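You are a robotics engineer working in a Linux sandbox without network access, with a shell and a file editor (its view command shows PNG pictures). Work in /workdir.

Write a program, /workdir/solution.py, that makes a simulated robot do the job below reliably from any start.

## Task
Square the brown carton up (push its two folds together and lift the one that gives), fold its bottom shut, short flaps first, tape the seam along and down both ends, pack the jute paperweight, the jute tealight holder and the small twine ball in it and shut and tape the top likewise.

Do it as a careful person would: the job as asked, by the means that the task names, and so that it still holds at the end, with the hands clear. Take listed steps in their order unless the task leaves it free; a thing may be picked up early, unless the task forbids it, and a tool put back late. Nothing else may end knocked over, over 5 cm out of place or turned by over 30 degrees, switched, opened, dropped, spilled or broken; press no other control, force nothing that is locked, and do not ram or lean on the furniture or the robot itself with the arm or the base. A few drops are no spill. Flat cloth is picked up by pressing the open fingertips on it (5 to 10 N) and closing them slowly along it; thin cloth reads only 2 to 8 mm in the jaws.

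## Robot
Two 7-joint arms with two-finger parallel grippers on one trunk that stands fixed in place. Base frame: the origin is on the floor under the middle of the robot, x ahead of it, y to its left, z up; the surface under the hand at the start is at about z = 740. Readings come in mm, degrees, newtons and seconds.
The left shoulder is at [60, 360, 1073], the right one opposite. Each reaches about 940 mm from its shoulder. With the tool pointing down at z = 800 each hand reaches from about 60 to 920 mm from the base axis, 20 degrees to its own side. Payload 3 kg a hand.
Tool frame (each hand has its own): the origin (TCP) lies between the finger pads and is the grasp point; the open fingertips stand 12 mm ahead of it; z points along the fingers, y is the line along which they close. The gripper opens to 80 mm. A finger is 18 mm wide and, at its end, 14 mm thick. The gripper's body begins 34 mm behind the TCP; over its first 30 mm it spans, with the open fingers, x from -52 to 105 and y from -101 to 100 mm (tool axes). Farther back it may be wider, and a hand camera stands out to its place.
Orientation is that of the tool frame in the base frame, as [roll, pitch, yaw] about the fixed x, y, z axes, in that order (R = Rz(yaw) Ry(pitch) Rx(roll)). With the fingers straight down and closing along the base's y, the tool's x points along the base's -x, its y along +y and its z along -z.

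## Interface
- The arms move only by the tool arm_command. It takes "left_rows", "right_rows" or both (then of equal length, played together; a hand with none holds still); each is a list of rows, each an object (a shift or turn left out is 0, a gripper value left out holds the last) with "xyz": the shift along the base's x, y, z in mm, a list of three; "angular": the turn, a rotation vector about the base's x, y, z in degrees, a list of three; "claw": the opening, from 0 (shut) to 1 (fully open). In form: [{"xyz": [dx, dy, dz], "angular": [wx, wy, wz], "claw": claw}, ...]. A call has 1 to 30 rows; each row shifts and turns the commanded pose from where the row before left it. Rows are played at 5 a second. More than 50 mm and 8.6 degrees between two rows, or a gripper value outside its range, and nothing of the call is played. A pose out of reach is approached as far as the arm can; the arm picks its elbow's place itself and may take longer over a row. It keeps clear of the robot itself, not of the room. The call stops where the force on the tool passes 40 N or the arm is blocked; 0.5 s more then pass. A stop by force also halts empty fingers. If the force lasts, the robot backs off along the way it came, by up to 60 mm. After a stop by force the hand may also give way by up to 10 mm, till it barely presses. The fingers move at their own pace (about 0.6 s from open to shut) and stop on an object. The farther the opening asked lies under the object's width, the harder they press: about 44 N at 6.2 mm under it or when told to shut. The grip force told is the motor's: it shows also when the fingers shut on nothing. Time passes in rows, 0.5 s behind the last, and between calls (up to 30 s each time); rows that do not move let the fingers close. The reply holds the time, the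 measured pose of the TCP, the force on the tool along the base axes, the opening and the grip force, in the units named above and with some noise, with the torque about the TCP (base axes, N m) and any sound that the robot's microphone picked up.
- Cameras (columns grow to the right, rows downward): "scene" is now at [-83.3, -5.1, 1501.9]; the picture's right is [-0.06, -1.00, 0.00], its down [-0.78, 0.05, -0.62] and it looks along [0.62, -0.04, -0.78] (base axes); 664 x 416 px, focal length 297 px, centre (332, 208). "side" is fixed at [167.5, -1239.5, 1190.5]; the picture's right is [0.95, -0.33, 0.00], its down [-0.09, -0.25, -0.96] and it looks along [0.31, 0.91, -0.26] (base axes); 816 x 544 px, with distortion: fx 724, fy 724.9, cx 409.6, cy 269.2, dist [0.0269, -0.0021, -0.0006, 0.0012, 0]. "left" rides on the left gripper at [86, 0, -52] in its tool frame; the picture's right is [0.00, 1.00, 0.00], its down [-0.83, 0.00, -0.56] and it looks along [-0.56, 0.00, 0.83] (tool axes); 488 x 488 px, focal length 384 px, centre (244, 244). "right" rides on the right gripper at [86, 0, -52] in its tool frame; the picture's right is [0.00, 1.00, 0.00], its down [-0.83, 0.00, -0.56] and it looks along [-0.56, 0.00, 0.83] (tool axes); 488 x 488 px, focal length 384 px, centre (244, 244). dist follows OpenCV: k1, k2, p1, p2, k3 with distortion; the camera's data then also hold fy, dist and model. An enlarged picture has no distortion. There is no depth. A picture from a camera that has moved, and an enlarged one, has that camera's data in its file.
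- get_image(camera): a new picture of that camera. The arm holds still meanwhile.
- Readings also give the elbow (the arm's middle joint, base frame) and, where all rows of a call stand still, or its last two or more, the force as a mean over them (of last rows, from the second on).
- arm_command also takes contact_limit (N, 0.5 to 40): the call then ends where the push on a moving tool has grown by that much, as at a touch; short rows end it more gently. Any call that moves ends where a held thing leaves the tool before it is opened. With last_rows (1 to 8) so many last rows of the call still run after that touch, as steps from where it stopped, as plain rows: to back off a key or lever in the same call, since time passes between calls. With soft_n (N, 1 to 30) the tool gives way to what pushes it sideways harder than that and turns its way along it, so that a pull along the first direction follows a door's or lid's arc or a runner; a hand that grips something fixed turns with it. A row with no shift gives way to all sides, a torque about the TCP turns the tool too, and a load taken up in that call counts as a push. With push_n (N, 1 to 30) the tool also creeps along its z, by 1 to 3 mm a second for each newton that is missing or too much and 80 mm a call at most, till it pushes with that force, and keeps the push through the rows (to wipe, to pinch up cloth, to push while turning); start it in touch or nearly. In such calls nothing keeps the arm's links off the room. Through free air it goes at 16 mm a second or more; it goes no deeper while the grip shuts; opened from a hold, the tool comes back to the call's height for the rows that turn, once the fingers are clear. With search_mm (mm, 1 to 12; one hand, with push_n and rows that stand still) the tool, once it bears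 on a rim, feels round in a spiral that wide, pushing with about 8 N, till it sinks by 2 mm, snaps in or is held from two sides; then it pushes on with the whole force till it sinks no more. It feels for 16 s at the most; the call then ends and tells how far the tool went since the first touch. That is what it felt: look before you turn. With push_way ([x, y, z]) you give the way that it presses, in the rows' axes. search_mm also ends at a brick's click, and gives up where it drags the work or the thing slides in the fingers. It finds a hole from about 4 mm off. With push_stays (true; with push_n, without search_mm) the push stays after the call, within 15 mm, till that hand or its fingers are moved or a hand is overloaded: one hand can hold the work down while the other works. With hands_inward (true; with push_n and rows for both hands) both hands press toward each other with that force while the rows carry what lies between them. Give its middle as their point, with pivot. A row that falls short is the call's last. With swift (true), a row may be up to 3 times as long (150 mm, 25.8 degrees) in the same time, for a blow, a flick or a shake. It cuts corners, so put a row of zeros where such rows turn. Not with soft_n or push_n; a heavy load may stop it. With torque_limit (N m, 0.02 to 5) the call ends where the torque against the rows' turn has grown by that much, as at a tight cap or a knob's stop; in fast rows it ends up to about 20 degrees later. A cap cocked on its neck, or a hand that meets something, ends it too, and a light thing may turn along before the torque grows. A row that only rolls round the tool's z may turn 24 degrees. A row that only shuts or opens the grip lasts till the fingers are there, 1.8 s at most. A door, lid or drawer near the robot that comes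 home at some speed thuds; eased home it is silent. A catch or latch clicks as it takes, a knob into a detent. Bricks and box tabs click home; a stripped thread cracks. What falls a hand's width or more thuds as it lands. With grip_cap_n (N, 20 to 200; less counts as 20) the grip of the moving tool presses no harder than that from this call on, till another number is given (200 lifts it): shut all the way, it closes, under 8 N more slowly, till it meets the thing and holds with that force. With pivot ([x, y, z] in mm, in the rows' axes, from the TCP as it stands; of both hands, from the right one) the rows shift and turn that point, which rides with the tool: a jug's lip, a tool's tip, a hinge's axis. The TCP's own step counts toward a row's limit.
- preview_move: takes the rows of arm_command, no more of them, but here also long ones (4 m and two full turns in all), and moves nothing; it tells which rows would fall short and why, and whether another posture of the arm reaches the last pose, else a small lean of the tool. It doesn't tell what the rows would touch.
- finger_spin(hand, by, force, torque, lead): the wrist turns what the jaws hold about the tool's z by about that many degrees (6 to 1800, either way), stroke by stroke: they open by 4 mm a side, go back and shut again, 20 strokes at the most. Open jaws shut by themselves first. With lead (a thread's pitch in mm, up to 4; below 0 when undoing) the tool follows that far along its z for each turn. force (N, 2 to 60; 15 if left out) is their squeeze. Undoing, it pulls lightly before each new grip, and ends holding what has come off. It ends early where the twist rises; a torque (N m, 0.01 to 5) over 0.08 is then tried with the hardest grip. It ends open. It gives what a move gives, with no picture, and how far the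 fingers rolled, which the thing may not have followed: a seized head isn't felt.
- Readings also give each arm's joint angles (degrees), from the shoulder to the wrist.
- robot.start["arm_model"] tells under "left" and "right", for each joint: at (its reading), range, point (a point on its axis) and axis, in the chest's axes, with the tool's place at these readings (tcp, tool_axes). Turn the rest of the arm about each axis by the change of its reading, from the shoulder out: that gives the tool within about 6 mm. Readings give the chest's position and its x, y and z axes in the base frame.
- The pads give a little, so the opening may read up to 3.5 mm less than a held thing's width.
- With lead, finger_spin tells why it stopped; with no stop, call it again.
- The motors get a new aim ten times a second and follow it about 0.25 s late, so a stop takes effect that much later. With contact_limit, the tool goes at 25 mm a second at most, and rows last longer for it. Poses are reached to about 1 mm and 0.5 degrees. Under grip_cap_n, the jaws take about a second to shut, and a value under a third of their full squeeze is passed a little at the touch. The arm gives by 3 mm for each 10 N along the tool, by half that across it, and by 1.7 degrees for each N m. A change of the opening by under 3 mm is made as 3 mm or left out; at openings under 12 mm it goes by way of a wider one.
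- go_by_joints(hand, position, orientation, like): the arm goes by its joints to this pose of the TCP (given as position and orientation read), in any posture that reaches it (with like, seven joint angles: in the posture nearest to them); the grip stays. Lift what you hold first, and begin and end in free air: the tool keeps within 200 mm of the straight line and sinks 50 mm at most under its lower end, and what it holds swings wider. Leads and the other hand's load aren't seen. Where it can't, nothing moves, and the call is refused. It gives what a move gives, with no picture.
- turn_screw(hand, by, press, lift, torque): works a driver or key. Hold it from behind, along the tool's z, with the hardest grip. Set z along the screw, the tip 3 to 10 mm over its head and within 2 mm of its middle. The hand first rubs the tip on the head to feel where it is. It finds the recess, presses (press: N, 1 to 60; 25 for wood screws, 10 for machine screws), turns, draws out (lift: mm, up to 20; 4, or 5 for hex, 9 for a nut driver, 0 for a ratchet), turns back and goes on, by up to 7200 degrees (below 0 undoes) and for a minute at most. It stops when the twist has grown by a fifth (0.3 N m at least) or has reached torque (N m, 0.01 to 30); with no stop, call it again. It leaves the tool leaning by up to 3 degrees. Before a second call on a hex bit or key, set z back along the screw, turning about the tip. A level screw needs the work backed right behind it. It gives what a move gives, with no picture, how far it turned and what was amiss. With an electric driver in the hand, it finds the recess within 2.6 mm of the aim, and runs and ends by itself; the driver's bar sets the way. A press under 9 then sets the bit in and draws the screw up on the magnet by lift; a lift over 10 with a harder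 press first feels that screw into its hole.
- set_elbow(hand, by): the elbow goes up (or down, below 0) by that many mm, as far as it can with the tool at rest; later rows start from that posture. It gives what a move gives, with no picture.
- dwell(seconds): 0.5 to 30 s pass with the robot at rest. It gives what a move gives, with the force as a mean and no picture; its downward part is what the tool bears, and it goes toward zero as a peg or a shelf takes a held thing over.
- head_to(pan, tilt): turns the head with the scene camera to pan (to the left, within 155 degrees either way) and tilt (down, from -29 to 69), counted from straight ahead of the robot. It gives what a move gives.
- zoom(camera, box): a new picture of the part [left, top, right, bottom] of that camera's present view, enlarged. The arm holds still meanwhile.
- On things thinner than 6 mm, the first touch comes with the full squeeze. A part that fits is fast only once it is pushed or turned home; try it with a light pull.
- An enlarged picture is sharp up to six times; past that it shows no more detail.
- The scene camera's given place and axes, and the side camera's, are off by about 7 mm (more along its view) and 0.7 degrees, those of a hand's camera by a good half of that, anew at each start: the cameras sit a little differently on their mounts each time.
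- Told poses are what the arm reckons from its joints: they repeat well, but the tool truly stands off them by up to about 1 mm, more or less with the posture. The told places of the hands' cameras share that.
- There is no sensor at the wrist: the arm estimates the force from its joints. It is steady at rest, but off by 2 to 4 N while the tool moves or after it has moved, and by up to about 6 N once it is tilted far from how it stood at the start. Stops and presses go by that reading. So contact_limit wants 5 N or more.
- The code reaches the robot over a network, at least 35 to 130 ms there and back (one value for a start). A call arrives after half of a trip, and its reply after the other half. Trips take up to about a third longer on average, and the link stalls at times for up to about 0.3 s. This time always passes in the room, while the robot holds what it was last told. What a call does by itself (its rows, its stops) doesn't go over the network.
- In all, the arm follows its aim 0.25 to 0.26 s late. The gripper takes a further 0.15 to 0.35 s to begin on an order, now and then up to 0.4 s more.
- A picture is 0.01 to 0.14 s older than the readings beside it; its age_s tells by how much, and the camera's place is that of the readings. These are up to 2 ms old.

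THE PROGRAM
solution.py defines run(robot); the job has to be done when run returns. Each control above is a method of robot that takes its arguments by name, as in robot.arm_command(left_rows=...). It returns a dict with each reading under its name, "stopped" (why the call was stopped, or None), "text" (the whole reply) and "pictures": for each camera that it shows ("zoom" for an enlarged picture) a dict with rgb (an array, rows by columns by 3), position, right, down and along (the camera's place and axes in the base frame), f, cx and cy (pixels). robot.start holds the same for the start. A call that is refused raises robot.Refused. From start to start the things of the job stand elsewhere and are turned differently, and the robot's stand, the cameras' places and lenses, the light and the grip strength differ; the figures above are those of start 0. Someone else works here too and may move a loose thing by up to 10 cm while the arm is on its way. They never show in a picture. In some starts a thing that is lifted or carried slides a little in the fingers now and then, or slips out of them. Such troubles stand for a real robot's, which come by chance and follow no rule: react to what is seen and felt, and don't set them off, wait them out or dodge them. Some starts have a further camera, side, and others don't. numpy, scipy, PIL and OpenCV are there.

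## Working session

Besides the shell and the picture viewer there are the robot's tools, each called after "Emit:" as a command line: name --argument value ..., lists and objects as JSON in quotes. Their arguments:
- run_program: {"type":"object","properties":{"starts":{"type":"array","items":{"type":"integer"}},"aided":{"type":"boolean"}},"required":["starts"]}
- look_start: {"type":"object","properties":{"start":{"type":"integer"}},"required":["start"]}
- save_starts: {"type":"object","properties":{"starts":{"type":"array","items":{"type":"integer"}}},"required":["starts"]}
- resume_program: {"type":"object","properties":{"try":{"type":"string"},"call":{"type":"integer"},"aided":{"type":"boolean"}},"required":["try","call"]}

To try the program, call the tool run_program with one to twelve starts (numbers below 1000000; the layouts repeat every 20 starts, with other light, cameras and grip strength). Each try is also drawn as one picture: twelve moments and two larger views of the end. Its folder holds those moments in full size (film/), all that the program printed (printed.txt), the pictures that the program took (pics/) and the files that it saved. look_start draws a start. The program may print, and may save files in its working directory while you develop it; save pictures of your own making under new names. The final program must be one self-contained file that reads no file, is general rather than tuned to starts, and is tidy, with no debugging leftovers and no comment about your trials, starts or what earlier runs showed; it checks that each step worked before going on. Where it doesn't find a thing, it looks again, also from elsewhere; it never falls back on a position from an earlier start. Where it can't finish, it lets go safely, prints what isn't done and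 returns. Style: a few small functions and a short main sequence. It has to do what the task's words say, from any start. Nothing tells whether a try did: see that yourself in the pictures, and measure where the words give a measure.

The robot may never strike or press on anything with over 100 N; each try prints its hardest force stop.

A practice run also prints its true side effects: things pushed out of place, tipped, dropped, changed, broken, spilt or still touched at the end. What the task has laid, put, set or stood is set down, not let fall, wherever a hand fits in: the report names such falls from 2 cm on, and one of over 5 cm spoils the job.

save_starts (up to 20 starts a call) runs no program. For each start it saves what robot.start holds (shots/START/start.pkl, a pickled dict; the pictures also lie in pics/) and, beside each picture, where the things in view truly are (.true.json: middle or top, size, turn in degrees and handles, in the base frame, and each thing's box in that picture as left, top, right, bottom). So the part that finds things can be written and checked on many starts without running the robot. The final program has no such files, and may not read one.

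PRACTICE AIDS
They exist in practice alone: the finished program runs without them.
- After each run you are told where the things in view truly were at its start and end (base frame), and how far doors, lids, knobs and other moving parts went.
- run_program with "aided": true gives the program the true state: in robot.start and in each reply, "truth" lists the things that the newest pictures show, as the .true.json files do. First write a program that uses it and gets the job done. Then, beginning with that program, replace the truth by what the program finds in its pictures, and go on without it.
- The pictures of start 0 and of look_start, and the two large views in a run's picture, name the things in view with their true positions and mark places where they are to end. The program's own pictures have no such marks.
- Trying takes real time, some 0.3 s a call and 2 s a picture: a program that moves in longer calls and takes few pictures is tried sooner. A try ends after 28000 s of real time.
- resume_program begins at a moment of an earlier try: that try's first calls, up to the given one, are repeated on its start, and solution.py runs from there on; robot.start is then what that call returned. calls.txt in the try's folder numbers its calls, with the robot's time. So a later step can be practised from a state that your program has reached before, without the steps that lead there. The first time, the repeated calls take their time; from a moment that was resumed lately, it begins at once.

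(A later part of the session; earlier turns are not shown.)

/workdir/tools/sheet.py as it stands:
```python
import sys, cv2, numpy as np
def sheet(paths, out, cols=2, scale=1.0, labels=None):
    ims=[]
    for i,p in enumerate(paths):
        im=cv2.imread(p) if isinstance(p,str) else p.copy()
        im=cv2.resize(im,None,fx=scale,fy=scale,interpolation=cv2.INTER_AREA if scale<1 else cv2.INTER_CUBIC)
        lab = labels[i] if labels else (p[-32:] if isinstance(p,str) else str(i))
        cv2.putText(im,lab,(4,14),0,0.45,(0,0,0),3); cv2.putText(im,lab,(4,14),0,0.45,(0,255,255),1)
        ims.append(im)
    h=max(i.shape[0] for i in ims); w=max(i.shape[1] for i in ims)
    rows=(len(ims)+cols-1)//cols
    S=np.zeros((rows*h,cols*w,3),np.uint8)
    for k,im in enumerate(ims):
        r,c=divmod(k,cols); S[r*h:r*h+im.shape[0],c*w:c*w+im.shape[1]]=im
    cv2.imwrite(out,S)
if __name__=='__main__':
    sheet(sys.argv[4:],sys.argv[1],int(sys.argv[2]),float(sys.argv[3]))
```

Emit:
run_program --starts '[230,231,232,233,234,235,236,237,238,239]'

```text
start 230: the program ran to its end; ended at 1318 s after 686 calls; force stops 0; side effects: none; picture: runs/112_start230/film.png
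truly, at the start (base frame, mm): brown carton middle [678.0, -224.0, 742.0], turned -71.0 degrees; jute paperweight middle [644.0, 161.0, 765.0], turned -171.0 degrees; brown carton inside top [636.0, -238.0, 828.0], turned -71.0 degrees; jute tealight holder middle [628.0, 260.0, 769.0], turned -171.0 degrees; small twine ball middle [660.0, 63.0, 770.0], turned -171.0 degrees; brown carton front bottom flap middle [589.0, -254.0, 742.0], turned to 0.0 degrees (shut 90.0, open 0.0); brown carton left bottom flap middle [582.0, -219.0, 749.0], turned to 0.0 degrees (shut 90.0, open 0.0); project board middle [644.0, 161.0, 744.0], turned -171.0 degrees; brown carton back bottom flap middle [643.0, -415.0, 752.0], turned to 0.0 degrees (shut 90.0, open 0.0); brown carton right bottom flap middle [658.0, -447.0, 745.0], turned to -0.0 degrees (shut 90.0, open 0.0); brown carton left wall middle [667.0, -191.0, 749.0], turned to 2.0 degrees (shut 90.0, open 0.0); brown carton back wall middle [732.0, -385.0, 752.0], turned to 178.0 degrees (shut 90.0, open 0.0); brown carton left top flap middle [752.0, -162.0, 749.0], turned to 0.0 degrees (shut 90.0, open 0.0); brown carton front top flap middle [767.0, -194.0, 742.0], turned to 0.0 degrees (shut 90.0, open 0.0); red tape gun middle [702.0, -570.0, 769.0], turned -10.0 degrees
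truly, at the end (base frame, mm): brown carton middle [629.0, -147.0, 792.0], turned -90.0 degrees; jute paperweight middle [567.0, -55.0, 764.0], turned -180.0 degrees; brown carton inside top [542.0, -147.0, 748.0], turned -90.0 degrees; jute tealight holder middle [564.0, -226.0, 767.0], turned -164.0 degrees; small twine ball middle [561.0, -140.0, 764.0], turned -135.0 degrees; red tape gun middle [702.0, -582.0, 769.0], turned -12.0 degrees; brown carton right top flap middle [541.0, -227.0, 839.0], turned to 90.0 degrees (shut 90.0, open 0.0)
truly, parts that move: brown carton front bottom flap turns from 90 (shut) to 0 (open) degrees: 0 at the start, 0 to 90.3 on the way, 90 at the end; brown carton left bottom flap turns from 90 (shut) to 0 (open) degrees: 0 at the start, -3.7 to 125.1 on the way, 89.7 at the end; brown carton back bottom flap turns from 90 (shut) to 0 (open) degrees: 0 at the start, -1.7 to 90.3 on the way, 90 at the end; brown carton right bottom flap turns from 90 (shut) to 0 (open) degrees: -0 at the start, -0.2 to 119.6 on the way, 89.7 at the end; brown carton left wall turns from 90 (shut) to 0 (open) degrees: 2 at the start, 2 to 132.5 on the way, 89.1 at the end; brown carton back wall turns from 90 (shut) to 0 (open) degrees: 178 at the start, 47.5 to 178 on the way, 90.9 at the end; brown carton left top flap turns from 90 (shut) to 0 (open) degrees: 0 at the start, -1.3 to 121.5 on the way, 90 at the end; brown carton front top flap turns from 90 (shut) to 0 (open) degrees: 0 at the start, -0.3 to 90.3 on the way, 90.2 at the end
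The carton is packed, shut and taped.

start 231: the program ran to its end; ended at 1095 s after 589 calls; force stops 0; side effects: none; picture: runs/112_start231/film.png
truly, at the start (base frame, mm): brown carton middle [467.0, -126.0, 742.0], turned -107.0 degrees; jute paperweight middle [470.0, 232.0, 765.0], turned -141.0 degrees; brown carton inside top [424.0, -113.0, 828.0], turned -107.0 degrees; jute tealight holder middle [408.0, 310.0, 769.0], turned -141.0 degrees; small twine ball middle [533.0, 154.0, 770.0], turned -141.0 degrees; brown carton left top flap middle [563.0, -120.0, 749.0], turned to 0.0 degrees (shut 90.0, open 0.0); brown carton front top flap middle [556.0, -155.0, 742.0], turned to 0.0 degrees (shut 90.0, open 0.0); project board middle [470.0, 232.0, 744.0], turned -141.0 degrees; brown carton left wall middle [477.0, -93.0, 749.0], turned to 2.0 degrees (shut 90.0, open 0.0); carton leaflet middle [787.0, -114.0, 873.0], turned -100.0 degrees; brown carton back top flap middle [505.0, -317.0, 752.0], turned to 0.0 degrees (shut 90.0, open 0.0); brown carton back wall middle [415.0, -288.0, 752.0], turned to 178.0 degrees (shut 90.0, open 0.0); brown carton left bottom flap middle [391.0, -66.0, 749.0], turned to 0.0 degrees (shut 90.0, open 0.0); brown carton front bottom flap middle [377.0, -98.0, 742.0], turned to 0.0 degrees (shut 90.0, open 0.0); brown carton back bottom flap middle [326.0, -260.0, 752.0], turned to 0.0 degrees (shut 90.0, open 0.0); brown carton right bottom flap middle [319.0, -295.0, 745.0], turned to -0.0 degrees (shut 90.0, open 0.0)
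truly, at the end (base frame, mm): brown carton middle [477.0, -188.0, 792.0], turned -90.0 degrees; jute paperweight middle [410.0, -96.0, 764.0], turned -179.0 degrees; brown carton inside top [390.0, -188.0, 748.0], turned -90.0 degrees; jute tealight holder middle [414.0, -260.0, 767.0], turned -134.0 degrees; small twine ball middle [412.0, -181.0, 764.0], turned -117.0 degrees; red tape gun middle [498.0, -494.0, 769.0], turned -23.0 degrees; brown carton right top flap middle [390.0, -268.0, 839.0], turned to 90.0 degrees (shut 90.0, open 0.0); brown carton right wall middle [391.0, -311.0, 792.0], turned to 89.1 degrees (shut 90.0, open 0.0); brown carton front top flap middle [434.0, -188.0, 843.0], turned to 90.2 degrees (shut 90.0, open 0.0); brown carton back top flap middle [347.0, -191.0, 843.0], turned to 90.3 degrees (shut 90.0, open 0.0); brown carton right bottom flap middle [390.0, -268.0, 745.0], turned to 89.7 degrees (shut 90.0, open 0.0); brown carton back wall middle [303.0, -191.0, 792.0], turned to 90.9 degrees (shut 90.0, open 0.0); brown carton front bottom flap middle [434.0, -188.0, 742.0], turned to 90.0 degrees (shut 90.0, open 0.0); brown carton left top flap middle [390.0, -111.0, 839.0], turned to 90.0 degrees (shut 90.0, open 0.0); brown carton back bottom flap middle [347.0, -191.0, 742.0], turned to 90.0 degrees (shut 90.0, open 0.0)
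truly, parts that move: brown carton left top flap turns from 90 (shut) to 0 (open) degrees: 0 at the start, -0.9 to 123 on the way, 90 at the end; brown carton front top flap turns from 90 (shut) to 0 (open) degrees: 0 at the start, -0.4 to 90.3 on the way, 90.2 at the end; brown carton left wall turns from 90 (shut) to 0 (open) degrees: 2 at the start, 2 to 130.3 on the way, 89.1 at the end; brown carton back top flap turns from 90 (shut) to 0 (open) degrees: 0 at the start, -1 to 90.3 on the way, 90.3 at the end; brown carton back wall turns from 90 (shut) to 0 (open) degrees: 178 at the start, 49.7 to 178 on the way, 90.9 at the end; brown carton left bottom flap turns from 90 (shut) to 0 (open) degrees: 0 at the start, -4.1 to 125.1 on the way, 89.7 at the end; brown carton front bottom flap turns from 90 (shut) to 0 (open) degrees: 0 at the start, -1.5 to 90.3 on the way, 90 at the end; brown carton back bottom flap turns from 90 (shut) to 0 (open) degrees: 0 at the start, -0.3 to 90.3 on the way, 90 at the end
The carton is packed, shut and taped.

start 232: the program ran to its end; ended at 1064 s after 581 calls; force stops 0; side effects: none; picture: runs/112_start232/film.png
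truly, at the start (base frame, mm): jute paperweight middle [551.0, 145.0, 765.0], turned -92.0 degrees; brown carton inside top [375.0, -140.0, 828.0], turned -90.0 degrees; jute tealight holder middle [451.0, 148.0, 769.0], turned -92.0 degrees; small twine ball middle [651.0, 142.0, 770.0], turned -92.0 degrees; brown carton back top flap middle [514.0, -310.0, 752.0], turned to 0.0 degrees (shut 90.0, open 0.0); brown carton back wall middle [420.0, -310.0, 752.0], turned to 178.0 degrees (shut 90.0, open 0.0); project board middle [551.0, 145.0, 744.0], turned -92.0 degrees; brown carton right wall middle [420.0, -345.0, 745.0], turned to 2.0 degrees (shut 90.0, open 0.0); carton leaflet middle [715.0, -195.0, 873.0], turned -90.0 degrees; brown carton back bottom flap middle [326.0, -310.0, 752.0], turned to 0.0 degrees (shut 90.0, open 0.0); brown carton right bottom flap middle [330.0, -345.0, 745.0], turned to -0.0 degrees (shut 90.0, open 0.0); brown carton front top flap middle [514.0, -140.0, 742.0], turned to 0.0 degrees (shut 90.0, open 0.0); brown carton left top flap middle [510.0, -105.0, 749.0], turned to 0.0 degrees (shut 90.0, open 0.0); brown carton left wall middle [420.0, -105.0, 749.0], turned to 2.0 degrees (shut 90.0, open 0.0); red tape gun middle [450.0, -529.0, 769.0], turned 0.0 degrees; brown carton front bottom flap middle [326.0, -140.0, 742.0], turned to 0.0 degrees (shut 90.0, open 0.0)
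truly, at the end (base frame, mm): brown carton middle [474.0, -188.0, 792.0], turned -90.0 degrees; jute paperweight middle [408.0, -97.0, 764.0], turned 2.0 degrees; brown carton inside top [387.0, -188.0, 748.0], turned -90.0 degrees; jute tealight holder middle [410.0, -260.0, 767.0], turned -65.0 degrees; small twine ball middle [409.0, -181.0, 764.0], turned -71.0 degrees; red tape gun middle [451.0, -529.0, 769.0], turned 0.0 degrees; brown carton right top flap middle [386.0, -269.0, 839.0], turned to 90.0 degrees (shut 90.0, open 0.0); brown carton right wall middle [387.0, -312.0, 792.0], turned to 88.3 degrees (shut 90.0, open 0.0); brown carton back top flap middle [343.0, -193.0, 843.0], turned to 90.3 degrees (shut 90.0, open 0.0); brown carton right bottom flap middle [386.0, -269.0, 745.0], turned to 89.7 degrees (shut 90.0, open 0.0); brown carton front top flap middle [430.0, -188.0, 843.0], turned to 90.2 degrees (shut 90.0, open 0.0); lining kit tray middle [560.0, 708.0, 758.0], turned -90.0 degrees; brown carton back wall middle [300.0, -194.0, 792.0], turned to 91.7 degrees (shut 90.0, open 0.0); brown carton back bottom flap middle [343.0, -193.0, 742.0], turned to 90.0 degrees (shut 90.0, open 0.0); brown carton front bottom flap middle [430.0, -188.0, 742.0], turned to 90.0 degrees (shut 90.0, open 0.0)
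truly, parts that move: brown carton back top flap turns from 90 (shut) to 0 (open) degrees: 0 at the start, -1.5 to 90.3 on the way, 90.3 at the end; brown carton back wall turns from 90 (shut) to 0 (open) degrees: 178 at the start, 50.5 to 178 on the way, 91.7 at the end; brown carton right wall turns from 90 (shut) to 0 (open) degrees: 2 at the start, 2 to 129.5 on the way, 88.3 at the end; brown carton back bottom flap turns from 90 (shut) to 0 (open) degrees: 0 at the start, -0.4 to 90.3 on the way, 90 at the end; brown carton right bottom flap turns from 90 (shut) to 0 (open) degrees: -0 at the start, -0 to 124 on the way, 89.7 at the end; brown carton front top flap turns from 90 (shut) to 0 (open) degrees: 0 at the start, -0.3 to 90.3 on the way, 90.2 at the end; brown carton left top flap turns from 90 (shut) to 0 (open) degrees: 0 at the start, -0.9 to 124.4 on the way, 90 at the end; brown carton left wall turns from 90 (shut) to 0 (open) degrees: 2 at the start, 2 to 129.5 on the way, 88.3 at the end
The carton is packed, shut and taped.

start 233: the program ran to its end; ended at 1176 s after 621 calls; force stops 0; side effects: none; picture: runs/112_start233/film.png
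truly, at the start (base frame, mm): jute paperweight middle [645.0, 161.0, 765.0], turned 138.0 degrees; brown carton inside top [478.0, -185.0, 828.0], turned -85.0 degrees; jute tealight holder middle [712.0, 235.0, 769.0], turned 138.0 degrees; small twine ball middle [577.0, 87.0, 770.0], turned 138.0 degrees; brown carton back wall middle [537.0, -351.0, 752.0], turned to 178.0 degrees (shut 90.0, open 0.0); brown carton back top flap middle [631.0, -343.0, 752.0], turned to 0.0 degrees (shut 90.0, open 0.0); brown carton right wall middle [540.0, -386.0, 745.0], turned to 2.0 degrees (shut 90.0, open 0.0); brown carton right top flap middle [630.0, -378.0, 745.0], turned to -0.0 degrees (shut 90.0, open 0.0); brown carton back bottom flap middle [444.0, -359.0, 752.0], turned to 0.0 degrees (shut 90.0, open 0.0); brown carton front top flap middle [616.0, -173.0, 742.0], turned to 0.0 degrees (shut 90.0, open 0.0); brown carton left wall middle [519.0, -147.0, 749.0], turned to 2.0 degrees (shut 90.0, open 0.0); brown carton left top flap middle [609.0, -139.0, 749.0], turned to 0.0 degrees (shut 90.0, open 0.0); brown carton right bottom flap middle [451.0, -393.0, 745.0], turned to -0.0 degrees (shut 90.0, open 0.0); brown carton front bottom flap middle [429.0, -190.0, 742.0], turned to 0.0 degrees (shut 90.0, open 0.0); brown carton left bottom flap middle [430.0, -154.0, 749.0], turned to 0.0 degrees (shut 90.0, open 0.0); project board middle [645.0, 161.0, 744.0], turned 138.0 degrees
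truly, at the end (base frame, mm): brown carton middle [542.0, -217.0, 792.0], turned -89.0 degrees; jute paperweight middle [474.0, -127.0, 764.0], turned -178.0 degrees; brown carton inside top [455.0, -218.0, 748.0], turned -89.0 degrees; jute tealight holder middle [480.0, -289.0, 767.0], turned 149.0 degrees; small twine ball middle [474.0, -211.0, 764.0], turned 167.0 degrees; red tape gun middle [604.0, -627.0, 769.0], turned -14.0 degrees; brown carton right wall middle [456.0, -343.0, 792.0], turned to 88.2 degrees (shut 90.0, open 0.0); brown carton right top flap middle [454.0, -299.0, 839.0], turned to 90.0 degrees (shut 90.0, open 0.0)
truly, parts that move: brown carton back wall turns from 90 (shut) to 0 (open) degrees: 178 at the start, 49.8 to 178 on the way, 91.8 at the end; brown carton back top flap turns from 90 (shut) to 0 (open) degrees: 0 at the start, -5 to 90.3 on the way, 90.3 at the end; brown carton right wall turns from 90 (shut) to 0 (open) degrees: 2 at the start, 2 to 130.2 on the way, 88.2 at the end; brown carton right top flap turns from 90 (shut) to 0 (open) degrees: -0 at the start, -2.2 to 125.6 on the way, 90 at the end; brown carton back bottom flap turns from 90 (shut) to 0 (open) degrees: 0 at the start, -1.4 to 90.3 on the way, 90 at the end; brown carton front top flap turns from 90 (shut) to 0 (open) degrees: 0 at the start, -0.2 to 90.3 on the way, 90.2 at the end; brown carton left wall turns from 90 (shut) to 0 (open) degrees: 2 at the start, 2 to 130.2 on the way, 88.2 at the end; brown carton left top flap turns from 90 (shut) to 0 (open) degrees: 0 at the start, -1.4 to 122.4 on the way, 90 at the end
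The carton is packed, shut and taped.

start 234: the program ran to its end; ended at 1092 s after 590 calls; force stops 1, the hardest at 40 N; side effects: none; picture: runs/112_start234/film.png
truly, at the start (base frame, mm): brown carton middle [520.0, -90.0, 742.0], turned -90.0 degrees; jute paperweight middle [578.0, 245.0, 765.0], turned 76.0 degrees; brown carton inside top [475.0, -90.0, 828.0], turned -90.0 degrees; jute tealight holder middle [675.0, 220.0, 769.0], turned 76.0 degrees; small twine ball middle [481.0, 270.0, 770.0], turned 76.0 degrees; brown carton back top flap middle [614.0, -260.0, 752.0], turned to 0.0 degrees (shut 90.0, open 0.0); brown carton back wall middle [520.0, -260.0, 752.0], turned to 178.0 degrees (shut 90.0, open 0.0); brown carton right top flap middle [610.0, -295.0, 745.0], turned to -0.0 degrees (shut 90.0, open 0.0); brown carton right wall middle [520.0, -295.0, 745.0], turned to 2.0 degrees (shut 90.0, open 0.0); brown carton front top flap middle [614.0, -90.0, 742.0], turned to 0.0 degrees (shut 90.0, open 0.0); carton leaflet middle [815.0, -145.0, 873.0], turned -90.0 degrees; brown carton left top flap middle [610.0, -55.0, 749.0], turned to 0.0 degrees (shut 90.0, open 0.0); brown carton left wall middle [520.0, -55.0, 749.0], turned to 2.0 degrees (shut 90.0, open 0.0); brown carton back bottom flap middle [426.0, -260.0, 752.0], turned to 0.0 degrees (shut 90.0, open 0.0); project board middle [578.0, 245.0, 744.0], turned 76.0 degrees; brown carton right bottom flap middle [430.0, -295.0, 745.0], turned to -0.0 degrees (shut 90.0, open 0.0)
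truly, at the end (base frame, mm): brown carton middle [494.0, -187.0, 792.0], turned -87.0 degrees; jute paperweight middle [423.0, -100.0, 764.0], turned -175.0 degrees; brown carton inside top [407.0, -192.0, 748.0], turned -87.0 degrees; jute tealight holder middle [435.0, -263.0, 767.0], turned 92.0 degrees; small twine ball middle [426.0, -185.0, 764.0], turned 92.0 degrees; red tape gun middle [551.0, -479.0, 769.0], turned 0.0 degrees; brown carton right top flap middle [410.0, -273.0, 839.0], turned to 90.0 degrees (shut 90.0, open 0.0); brown carton right wall middle [414.0, -316.0, 792.0], turned to 88.3 degrees (shut 90.0, open 0.0); brown carton front top flap middle [451.0, -189.0, 843.0], turned to 90.2 degrees (shut 90.0, open 0.0); brown carton back top flap middle [364.0, -199.0, 843.0], turned to 90.3 degrees (shut 90.0, open 0.0); brown carton right bottom flap middle [410.0, -273.0, 745.0], turned to 89.7 degrees (shut 90.0, open 0.0); brown carton back wall middle [321.0, -201.0, 792.0], turned to 91.7 degrees (shut 90.0, open 0.0); brown carton front bottom flap middle [451.0, -189.0, 742.0], turned to 90.0 degrees (shut 90.0, open 0.0); brown carton left top flap middle [404.0, -116.0, 839.0], turned to 90.0 degrees (shut 90.0, open 0.0); brown carton back bottom flap middle [364.0, -199.0, 742.0], turned to 90.0 degrees (shut 90.0, open 0.0)
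truly, parts that move: brown carton back top flap turns from 90 (shut) to 0 (open) degrees: 0 at the start, -3.3 to 90.3 on the way, 90.3 at the end; brown carton back wall turns from 90 (shut) to 0 (open) degrees: 178 at the start, 54.8 to 178 on the way, 91.7 at the end; brown carton right top flap turns from 90 (shut) to 0 (open) degrees: -0 at the start, -2.2 to 124.7 on the way, 90 at the end; brown carton right wall turns from 90 (shut) to 0 (open) degrees: 2 at the start, 2 to 125.2 on the way, 88.3 at the end; brown carton front top flap turns from 90 (shut) to 0 (open) degrees: 0 at the start, -0.5 to 90.3 on the way, 90.2 at the end; brown carton left top flap turns from 90 (shut) to 0 (open) degrees: 0 at the start, -1.4 to 122 on the way, 90 at the end; brown carton left wall turns from 90 (shut) to 0 (open) degrees: 2 at the start, 2 to 125.2 on the way, 88.3 at the end; brown carton back bottom flap turns from 90 (shut) to 0 (open) degrees: 0 at the start, -1.6 to 90.3 on the way, 90 at the end
The carton is packed, shut and taped.

start 235: the program ran to its end; ended at 1079 s after 576 calls; force stops 0; side effects: none; picture: runs/112_start235/film.png
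truly, at the start (base frame, mm): brown carton middle [420.0, -140.0, 742.0], turned -90.0 degrees; jute paperweight middle [489.0, 153.0, 765.0], turned 97.0 degrees; brown carton inside top [375.0, -140.0, 828.0], turned -90.0 degrees; jute tealight holder middle [588.0, 166.0, 769.0], turned 97.0 degrees; small twine ball middle [390.0, 140.0, 770.0], turned 97.0 degrees; project board middle [489.0, 153.0, 744.0], turned 97.0 degrees; brown carton back wall middle [420.0, -310.0, 752.0], turned to 178.0 degrees (shut 90.0, open 0.0); brown carton back top flap middle [514.0, -310.0, 752.0], turned to 0.0 degrees (shut 90.0, open 0.0); brown carton front top flap middle [514.0, -140.0, 742.0], turned to 0.0 degrees (shut 90.0, open 0.0); brown carton back bottom flap middle [326.0, -310.0, 752.0], turned to 0.0 degrees (shut 90.0, open 0.0); brown carton left wall middle [420.0, -105.0, 749.0], turned to 2.0 degrees (shut 90.0, open 0.0); brown carton left top flap middle [510.0, -105.0, 749.0], turned to 0.0 degrees (shut 90.0, open 0.0); carton leaflet middle [715.0, -195.0, 873.0], turned -90.0 degrees; brown carton front bottom flap middle [326.0, -140.0, 742.0], turned to 0.0 degrees (shut 90.0, open 0.0); brown carton left bottom flap middle [330.0, -105.0, 749.0], turned to 0.0 degrees (shut 90.0, open 0.0); red tape gun middle [450.0, -530.0, 769.0], turned 0.0 degrees
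truly, at the end (base frame, mm): brown carton middle [474.0, -198.0, 792.0], turned -89.0 degrees; brown carton inside top [387.0, -199.0, 748.0], turned -89.0 degrees; jute tealight holder middle [409.0, -275.0, 767.0], turned 120.0 degrees; small twine ball middle [408.0, -193.0, 764.0], turned 132.0 degrees; red tape gun middle [451.0, -530.0, 769.0], turned 0.0 degrees; brown carton right top flap middle [386.0, -280.0, 839.0], turned to 90.0 degrees (shut 90.0, open 0.0); brown carton right wall middle [388.0, -323.0, 792.0], turned to 88.2 degrees (shut 90.0, open 0.0); brown carton back top flap middle [343.0, -204.0, 843.0], turned to 90.3 degrees (shut 90.0, open 0.0); brown carton front top flap middle [431.0, -198.0, 843.0], turned to 90.2 degrees (shut 90.0, open 0.0); lining kit tray middle [560.0, 708.0, 758.0], turned -90.0 degrees; brown carton back wall middle [300.0, -204.0, 792.0], turned to 91.8 degrees (shut 90.0, open 0.0); brown carton back bottom flap middle [343.0, -204.0, 742.0], turned to 90.0 degrees (shut 90.0, open 0.0); brown carton front bottom flap middle [431.0, -198.0, 742.0], turned to 90.0 degrees (shut 90.0, open 0.0); brown carton left top flap middle [387.0, -122.0, 839.0], turned to 90.0 degrees (shut 90.0, open 0.0)
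truly, parts that move: brown carton back wall turns from 90 (shut) to 0 (open) degrees: 178 at the start, 51 to 178 on the way, 91.8 at the end; brown carton back top flap turns from 90 (shut) to 0 (open) degrees: 0 at the start, -1.6 to 90.3 on the way, 90.3 at the end; brown carton front top flap turns from 90 (shut) to 0 (open) degrees: 0 at the start, -0.1 to 90.3 on the way, 90.2 at the end; brown carton back bottom flap turns from 90 (shut) to 0 (open) degrees: 0 at the start, 0 to 90.3 on the way, 90 at the end; brown carton left wall turns from 90 (shut) to 0 (open) degrees: 2 at the start, 2 to 129 on the way, 88.2 at the end; brown carton left top flap turns from 90 (shut) to 0 (open) degrees: 0 at the start, -1.3 to 123 on the way, 90 at the end; brown carton front bottom flap turns from 90 (shut) to 0 (open) degrees: 0 at the start, -2.2 to 90.3 on the way, 90 at the end; brown carton left bottom flap turns from 90 (shut) to 0 (open) degrees: 0 at the start, -3.6 to 127.7 on the way, 89.7 at the end
The carton is packed, shut and taped.

start 236: the program ran to its end; ended at 1170 s after 642 calls; force stops 0; side effects: none; picture: runs/112_start236/film.png
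truly, at the start (base frame, mm): jute paperweight middle [619.0, 150.0, 765.0], turned 123.0 degrees; brown carton inside top [363.0, -162.0, 828.0], turned -78.0 degrees; jute tealight holder middle [703.0, 204.0, 769.0], turned 123.0 degrees; small twine ball middle [535.0, 96.0, 770.0], turned 123.0 degrees; project board middle [619.0, 150.0, 744.0], turned 123.0 degrees; brown carton back top flap middle [533.0, -301.0, 752.0], turned to 0.0 degrees (shut 90.0, open 0.0); brown carton right top flap middle [537.0, -336.0, 745.0], turned to -0.0 degrees (shut 90.0, open 0.0); brown carton back wall middle [442.0, -320.0, 752.0], turned to 178.0 degrees (shut 90.0, open 0.0); carton leaflet middle [784.0, -266.0, 873.0], turned -105.0 degrees; brown carton right wall middle [449.0, -354.0, 745.0], turned to 2.0 degrees (shut 90.0, open 0.0); brown carton back bottom flap middle [350.0, -339.0, 752.0], turned to 0.0 degrees (shut 90.0, open 0.0); brown carton front top flap middle [499.0, -134.0, 742.0], turned to 0.0 degrees (shut 90.0, open 0.0); brown carton right bottom flap middle [361.0, -372.0, 745.0], turned to -0.0 degrees (shut 90.0, open 0.0); brown carton left top flap middle [488.0, -101.0, 749.0], turned to 0.0 degrees (shut 90.0, open 0.0); brown carton left wall middle [400.0, -119.0, 749.0], turned to 2.0 degrees (shut 90.0, open 0.0); red tape gun middle [454.0, -588.0, 769.0], turned -7.0 degrees
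truly, at the end (base frame, mm): brown carton middle [470.0, -187.0, 792.0], turned -91.0 degrees; jute paperweight middle [405.0, -96.0, 764.0], turned -179.0 degrees; brown carton inside top [383.0, -187.0, 748.0], turned -91.0 degrees; jute tealight holder middle [402.0, -262.0, 767.0], turned 124.0 degrees; small twine ball middle [404.0, -179.0, 767.0], turned -170.0 degrees; red tape gun middle [454.0, -587.0, 769.0], turned -7.0 degrees; brown carton right wall middle [382.0, -311.0, 792.0], turned to 88.2 degrees (shut 90.0, open 0.0); brown carton right top flap middle [381.0, -268.0, 839.0], turned to 90.0 degrees (shut 90.0, open 0.0); lining kit tray middle [610.0, 658.0, 758.0], turned -90.0 degrees; brown carton right bottom flap middle [381.0, -268.0, 745.0], turned to 89.7 degrees (shut 90.0, open 0.0); brown carton front top flap middle [427.0, -187.0, 843.0], turned to 90.2 degrees (shut 90.0, open 0.0); brown carton back top flap middle [339.0, -191.0, 843.0], turned to 90.3 degrees (shut 90.0, open 0.0)
truly, parts that move: brown carton back top flap turns from 90 (shut) to 0 (open) degrees: 0 at the start, -2.6 to 90.3 on the way, 90.3 at the end; brown carton right top flap turns from 90 (shut) to 0 (open) degrees: -0 at the start, -2 to 125.4 on the way, 90 at the end; brown carton back wall turns from 90 (shut) to 0 (open) degrees: 178 at the start, 51.5 to 178 on the way, 91.8 at the end; brown carton right wall turns from 90 (shut) to 0 (open) degrees: 2 at the start, 2 to 128.5 on the way, 88.2 at the end; brown carton back bottom flap turns from 90 (shut) to 0 (open) degrees: 0 at the start, -0.2 to 90.3 on the way, 90 at the end; brown carton front top flap turns from 90 (shut) to 0 (open) degrees: 0 at the start, -0.2 to 90.2 on the way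, 90.2 at the end; brown carton right bottom flap turns from 90 (shut) to 0 (open) degrees: -0 at the start, -0.2 to 126.3 on the way, 89.7 at the end; brown carton left top flap turns from 90 (shut) to 0 (open) degrees: 0 at the start, -1.2 to 122.9 on the way, 90 at the end
Trouble: the hand met something beside the small twine ball.
The carton is packed, shut and taped.

start 237: the program ran to its end; ended at 1246 s after 698 calls; force stops 0; side effects: none; picture: runs/112_start237/film.png
truly, at the start (base frame, mm): jute paperweight middle [631.0, 126.0, 765.0], turned -72.0 degrees; brown carton inside top [439.0, -205.0, 828.0], turned -85.0 degrees; jute tealight holder middle [536.0, 95.0, 769.0], turned -72.0 degrees; small twine ball middle [726.0, 157.0, 770.0], turned -72.0 degrees; brown carton left wall middle [481.0, -166.0, 749.0], turned to 2.0 degrees (shut 90.0, open 0.0); brown carton back wall middle [497.0, -371.0, 752.0], turned to 178.0 degrees (shut 90.0, open 0.0); brown carton front bottom flap middle [390.0, -209.0, 742.0], turned to 0.0 degrees (shut 90.0, open 0.0); brown carton left bottom flap middle [391.0, -173.0, 749.0], turned to 0.0 degrees (shut 90.0, open 0.0); brown carton back bottom flap middle [404.0, -378.0, 752.0], turned to 0.0 degrees (shut 90.0, open 0.0); brown carton right wall middle [500.0, -406.0, 745.0], turned to 2.0 degrees (shut 90.0, open 0.0); brown carton front top flap middle [577.0, -194.0, 742.0], turned to 0.0 degrees (shut 90.0, open 0.0); brown carton left top flap middle [571.0, -159.0, 749.0], turned to 0.0 degrees (shut 90.0, open 0.0); brown carton right bottom flap middle [410.0, -413.0, 745.0], turned to -0.0 degrees (shut 90.0, open 0.0); brown carton back top flap middle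 [591.0, -363.0, 752.0], turned to 0.0 degrees (shut 90.0, open 0.0); project board middle [631.0, 126.0, 744.0], turned -72.0 degrees; brown carton right top flap middle [590.0, -398.0, 745.0], turned to -0.0 degrees (shut 90.0, open 0.0)
truly, at the end (base frame, mm): brown carton middle [539.0, -222.0, 792.0], turned -91.0 degrees; jute paperweight middle [476.0, -129.0, 764.0], turned 1.0 degrees; brown carton inside top [452.0, -220.0, 748.0], turned -91.0 degrees; jute tealight holder middle [475.0, -295.0, 767.0], turned -48.0 degrees; small twine ball middle [474.0, -216.0, 764.0], turned -55.0 degrees; red tape gun middle [567.0, -576.0, 769.0], turned -2.0 degrees; brown carton right wall middle [450.0, -345.0, 792.0], turned to 88.2 degrees (shut 90.0, open 0.0); brown carton right top flap middle [450.0, -301.0, 839.0], turned to 90.0 degrees (shut 90.0, open 0.0); brown carton front top flap middle [496.0, -221.0, 843.0], turned to 90.2 degrees (shut 90.0, open 0.0); brown carton right bottom flap middle [450.0, -301.0, 745.0], turned to 89.7 degrees (shut 90.0, open 0.0); brown carton back top flap middle [408.0, -225.0, 843.0], turned to 90.3 degrees (shut 90.0, open 0.0); brown carton back wall middle [365.0, -224.0, 792.0], turned to 91.8 degrees (shut 90.0, open 0.0)
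truly, parts that move: brown carton left wall turns from 90 (shut) to 0 (open) degrees: 2 at the start, 2 to 131.5 on the way, 88.2 at the end; brown carton back wall turns from 90 (shut) to 0 (open) degrees: 178 at the start, 48.5 to 178 on the way, 91.8 at the end; brown carton front bottom flap turns from 90 (shut) to 0 (open) degrees: 0 at the start, 0 to 90.3 on the way, 90 at the end; brown carton left bottom flap turns from 90 (shut) to 0 (open) degrees: 0 at the start, -4 to 123.6 on the way, 89.7 at the end; brown carton back bottom flap turns from 90 (shut) to 0 (open) degrees: 0 at the start, -1 to 90.3 on the way, 90 at the end; brown carton right wall turns from 90 (shut) to 0 (open) degrees: 2 at the start, 2 to 131.5 on the way, 88.2 at the end; brown carton front top flap turns from 90 (shut) to 0 (open) degrees: 0 at the start, -0.1 to 90.2 on the way, 90.2 at the end; brown carton left top flap turns from 90 (shut) to 0 (open) degrees: 0 at the start, -2.3 to 122.7 on the way, 90 at the end
Trouble: the tape has a gap.
The carton is packed, shut and taped.

start 238: the program ran to its end; ended at 1091 s after 601 calls; force stops 0; side effects: none; picture: runs/112_start238/film.png
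truly, at the start (base frame, mm): jute paperweight middle [526.0, 142.0, 765.0], turned 110.0 degrees; brown carton inside top [458.0, -153.0, 828.0], turned -88.0 degrees; jute tealight holder middle [620.0, 176.0, 769.0], turned 110.0 degrees; small twine ball middle [432.0, 107.0, 770.0], turned 110.0 degrees; project board middle [526.0, 142.0, 744.0], turned 110.0 degrees; brown carton back wall middle [508.0, -322.0, 752.0], turned to 178.0 degrees (shut 90.0, open 0.0); brown carton back top flap middle [602.0, -319.0, 752.0], turned to 0.0 degrees (shut 90.0, open 0.0); brown carton right wall middle [509.0, -357.0, 745.0], turned to 2.0 degrees (shut 90.0, open 0.0); brown carton back bottom flap middle [414.0, -324.0, 752.0], turned to 0.0 degrees (shut 90.0, open 0.0); brown carton right bottom flap middle [419.0, -359.0, 745.0], turned to -0.0 degrees (shut 90.0, open 0.0); carton leaflet middle [779.0, -210.0, 873.0], turned -88.0 degrees; red tape gun middle [477.0, -539.0, 769.0], turned 17.0 degrees; brown carton front top flap middle [597.0, -149.0, 742.0], turned to 0.0 degrees (shut 90.0, open 0.0); brown carton left wall middle [502.0, -117.0, 749.0], turned to 2.0 degrees (shut 90.0, open 0.0); brown carton left top flap middle [592.0, -114.0, 749.0], turned to 0.0 degrees (shut 90.0, open 0.0); brown carton front bottom flap middle [409.0, -154.0, 742.0], turned to 0.0 degrees (shut 90.0, open 0.0)
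truly, at the end (base frame, mm): brown carton middle [474.0, -229.0, 792.0], turned -89.0 degrees; jute paperweight middle [403.0, -144.0, 763.0], turned -178.0 degrees; brown carton inside top [387.0, -231.0, 748.0], turned -89.0 degrees; jute tealight holder middle [411.0, -309.0, 767.0], turned 134.0 degrees; small twine ball middle [407.0, -223.0, 764.0], turned 145.0 degrees; red tape gun middle [479.0, -539.0, 769.0], turned 18.0 degrees; brown carton right top flap middle [388.0, -309.0, 839.0], turned to 90.0 degrees (shut 90.0, open 0.0); brown carton right wall middle [389.0, -352.0, 792.0], turned to 90.0 degrees (shut 90.0, open 0.0); brown carton front top flap middle [431.0, -230.0, 843.0], turned to 90.2 degrees (shut 90.0, open 0.0); brown carton right bottom flap middle [388.0, -309.0, 745.0], turned to 89.7 degrees (shut 90.0, open 0.0); brown carton back top flap middle [343.0, -231.0, 843.0], turned to 90.3 degrees (shut 90.0, open 0.0); brown carton back wall middle [300.0, -232.0, 792.0], turned to 90.0 degrees (shut 90.0, open 0.0); lining kit tray middle [610.0, 658.0, 758.0], turned -90.0 degrees; brown carton front bottom flap middle [431.0, -230.0, 742.0], turned to 90.0 degrees (shut 90.0, open 0.0); brown carton back bottom flap middle [343.0, -231.0, 742.0], turned to 90.0 degrees (shut 90.0, open 0.0); brown carton left top flap middle [386.0, -152.0, 839.0], turned to 90.0 degrees (shut 90.0, open 0.0)
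truly, parts that move: brown carton back wall turns from 90 (shut) to 0 (open) degrees: 178 at the start, 50.4 to 178 on the way, 90 at the end; brown carton back top flap turns from 90 (shut) to 0 (open) degrees: 0 at the start, -2.6 to 90.3 on the way, 90.3 at the end; brown carton right wall turns from 90 (shut) to 0 (open) degrees: 2 at the start, 2 to 129.6 on the way, 90 at the end; brown carton back bottom flap turns from 90 (shut) to 0 (open) degrees: 0 at the start, -0.1 to 90.3 on the way, 90 at the end; brown carton right bottom flap turns from 90 (shut) to 0 (open) degrees: -0 at the start, -0.1 to 128.1 on the way, 89.7 at the end; brown carton front top flap turns from 90 (shut) to 0 (open) degrees: 0 at the start, 0 to 90.3 on the way, 90.2 at the end; brown carton left wall turns from 90 (shut) to 0 (open) degrees: 2 at the start, 2 to 129.6 on the way, 90 at the end; brown carton left top flap turns from 90 (shut) to 0 (open) degrees: 0 at the start, -0.9 to 121.6 on the way, 90 at the end
The carton is packed, shut and taped.

start 239: the program ran to its end; ended at 1141 s after 609 calls; force stops 0; side effects: none; picture: runs/112_start239/film.png
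truly, at the start (base frame, mm): brown carton middle [561.0, -79.0, 742.0], turned -95.0 degrees; jute paperweight middle [667.0, 205.0, 765.0], turned 102.0 degrees; brown carton inside top [517.0, -75.0, 828.0], turned -95.0 degrees; jute tealight holder middle [765.0, 226.0, 769.0], turned 102.0 degrees; small twine ball middle [569.0, 185.0, 770.0], turned 102.0 degrees; brown carton back wall middle [548.0, -248.0, 752.0], turned to 178.0 degrees (shut 90.0, open 0.0); brown carton back bottom flap middle [454.0, -240.0, 752.0], turned to 0.0 degrees (shut 90.0, open 0.0); brown carton front bottom flap middle [468.0, -71.0, 742.0], turned to 0.0 degrees (shut 90.0, open 0.0); brown carton back top flap middle [641.0, -255.0, 752.0], turned to 0.0 degrees (shut 90.0, open 0.0); brown carton left wall middle [564.0, -44.0, 749.0], turned to 2.0 degrees (shut 90.0, open 0.0); brown carton left bottom flap middle [475.0, -36.0, 749.0], turned to 0.0 degrees (shut 90.0, open 0.0); project board middle [667.0, 205.0, 744.0], turned 102.0 degrees; brown carton front top flap middle [655.0, -86.0, 742.0], turned to 0.0 degrees (shut 90.0, open 0.0); brown carton left top flap middle [654.0, -51.0, 749.0], turned to 0.0 degrees (shut 90.0, open 0.0); carton leaflet middle [822.0, -151.0, 873.0], turned -101.0 degrees
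truly, at the end (base frame, mm): brown carton middle [488.0, -184.0, 792.0], turned -88.0 degrees; jute paperweight middle [419.0, -95.0, 764.0], turned -176.0 degrees; jute tealight holder middle [427.0, -257.0, 767.0], turned 114.0 degrees; small twine ball middle [422.0, -177.0, 764.0], turned 124.0 degrees; red tape gun middle [547.0, -554.0, 769.0], turned 4.0 degrees; brown carton right wall middle [405.0, -311.0, 792.0], turned to 88.2 degrees (shut 90.0, open 0.0); brown carton right top flap middle [403.0, -268.0, 839.0], turned to 90.0 degrees (shut 90.0, open 0.0); brown carton front top flap middle [445.0, -185.0, 843.0], turned to 90.2 degrees (shut 90.0, open 0.0); brown carton back top flap middle [358.0, -193.0, 843.0], turned to 90.3 degrees (shut 90.0, open 0.0)
truly, parts that move: brown carton back wall turns from 90 (shut) to 0 (open) degrees: 178 at the start, 50 to 178 on the way, 91.8 at the end; brown carton back bottom flap turns from 90 (shut) to 0 (open) degrees: 0 at the start, -1.3 to 90.3 on the way, 90 at the end; brown carton front bottom flap turns from 90 (shut) to 0 (open) degrees: 0 at the start, -1.9 to 90.3 on the way, 90 at the end; brown carton back top flap turns from 90 (shut) to 0 (open) degrees: 0 at the start, -4.4 to 90.3 on the way, 90.3 at the end; brown carton left wall turns from 90 (shut) to 0 (open) degrees: 2 at the start, 2 to 130 on the way, 88.2 at the end; brown carton left bottom flap turns from 90 (shut) to 0 (open) degrees: 0 at the start, -3.1 to 123.8 on the way, 89.7 at the end; brown carton front top flap turns from 90 (shut) to 0 (open) degrees: 0 at the start, 0 to 90.2 on the way, 90.2 at the end; brown carton left top flap turns from 90 (shut) to 0 (open) degrees: 0 at the start, -1.4 to 122.5 on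 the way, 90 at the end
The carton is packed, shut and taped.
```

```bash
cd /workdir; cat tools/tapeviews.py; python3 tools/tapeviews.py 112 view/a.png 230 231 232 233 234; python3 tools/tapeviews.py 112 view/b.png 235 236 237 238 239
```

```text
import sys, json, glob, cv2, numpy as np
sys.path.insert(0,'tools')
from sheet import sheet
run=sys.argv[1]; starts=sys.argv[3:]
ims=[];labs=[]
for s in starts:
    fs=[]
    for f in sorted(glob.glob(f'runs/{run}_start{s}/pics/*_left.png')+glob.glob(f'runs/{run}_start{s}/pics/*_right.png')):
        j=json.load(open(f[:-4]+'.json'))
        a=j['along']
        if abs(a[1])>0.6: fs.append(f)
    print(s,[f.split('/')[-1] for f in fs])
    fs=fs[-6:]
    for f in fs: ims.append(cv2.imread(f)[60:430,40:450]); labs.append(f'{s} '+f.split('/')[-1])
sheet(ims,sys.argv[2],6,0.62,labs)
230 ['419_left.png', '425_right.png', '462_left.png', '468_right.png', '732_left.png', '738_right.png']
231 ['353_left.png', '360_right.png', '397_left.png', '403_right.png', '632_left.png', '638_right.png']
232 ['345_left.png', '351_right.png', '389_left.png', '395_right.png', '623_left.png', '629_right.png']
233 ['380_left.png', '386_right.png', '423_left.png', '430_right.png', '664_left.png', '670_right.png']
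234 ['351_left.png', '358_right.png', '395_left.png', '401_right.png', '633_left.png', '639_right.png']
235 ['341_left.png', '347_right.png', '385_left.png', '391_right.png', '619_left.png', '625_right.png']
236 ['392_left.png', '398_right.png', '435_left.png', '441_right.png', '686_left.png', '693_right.png']
237 ['353_left.png', '360_right.png', '466_left.png', '472_right.png', '509_left.png', '515_right.png', '742_left.png', '749_right.png']
238 ['367_left.png', '373_right.png', '410_left.png', '417_right.png', '641_left.png', '647_right.png']
239 ['371_left.png', '378_right.png', '415_left.png', '421_right.png', '651_left.png', '657_right.png']
```

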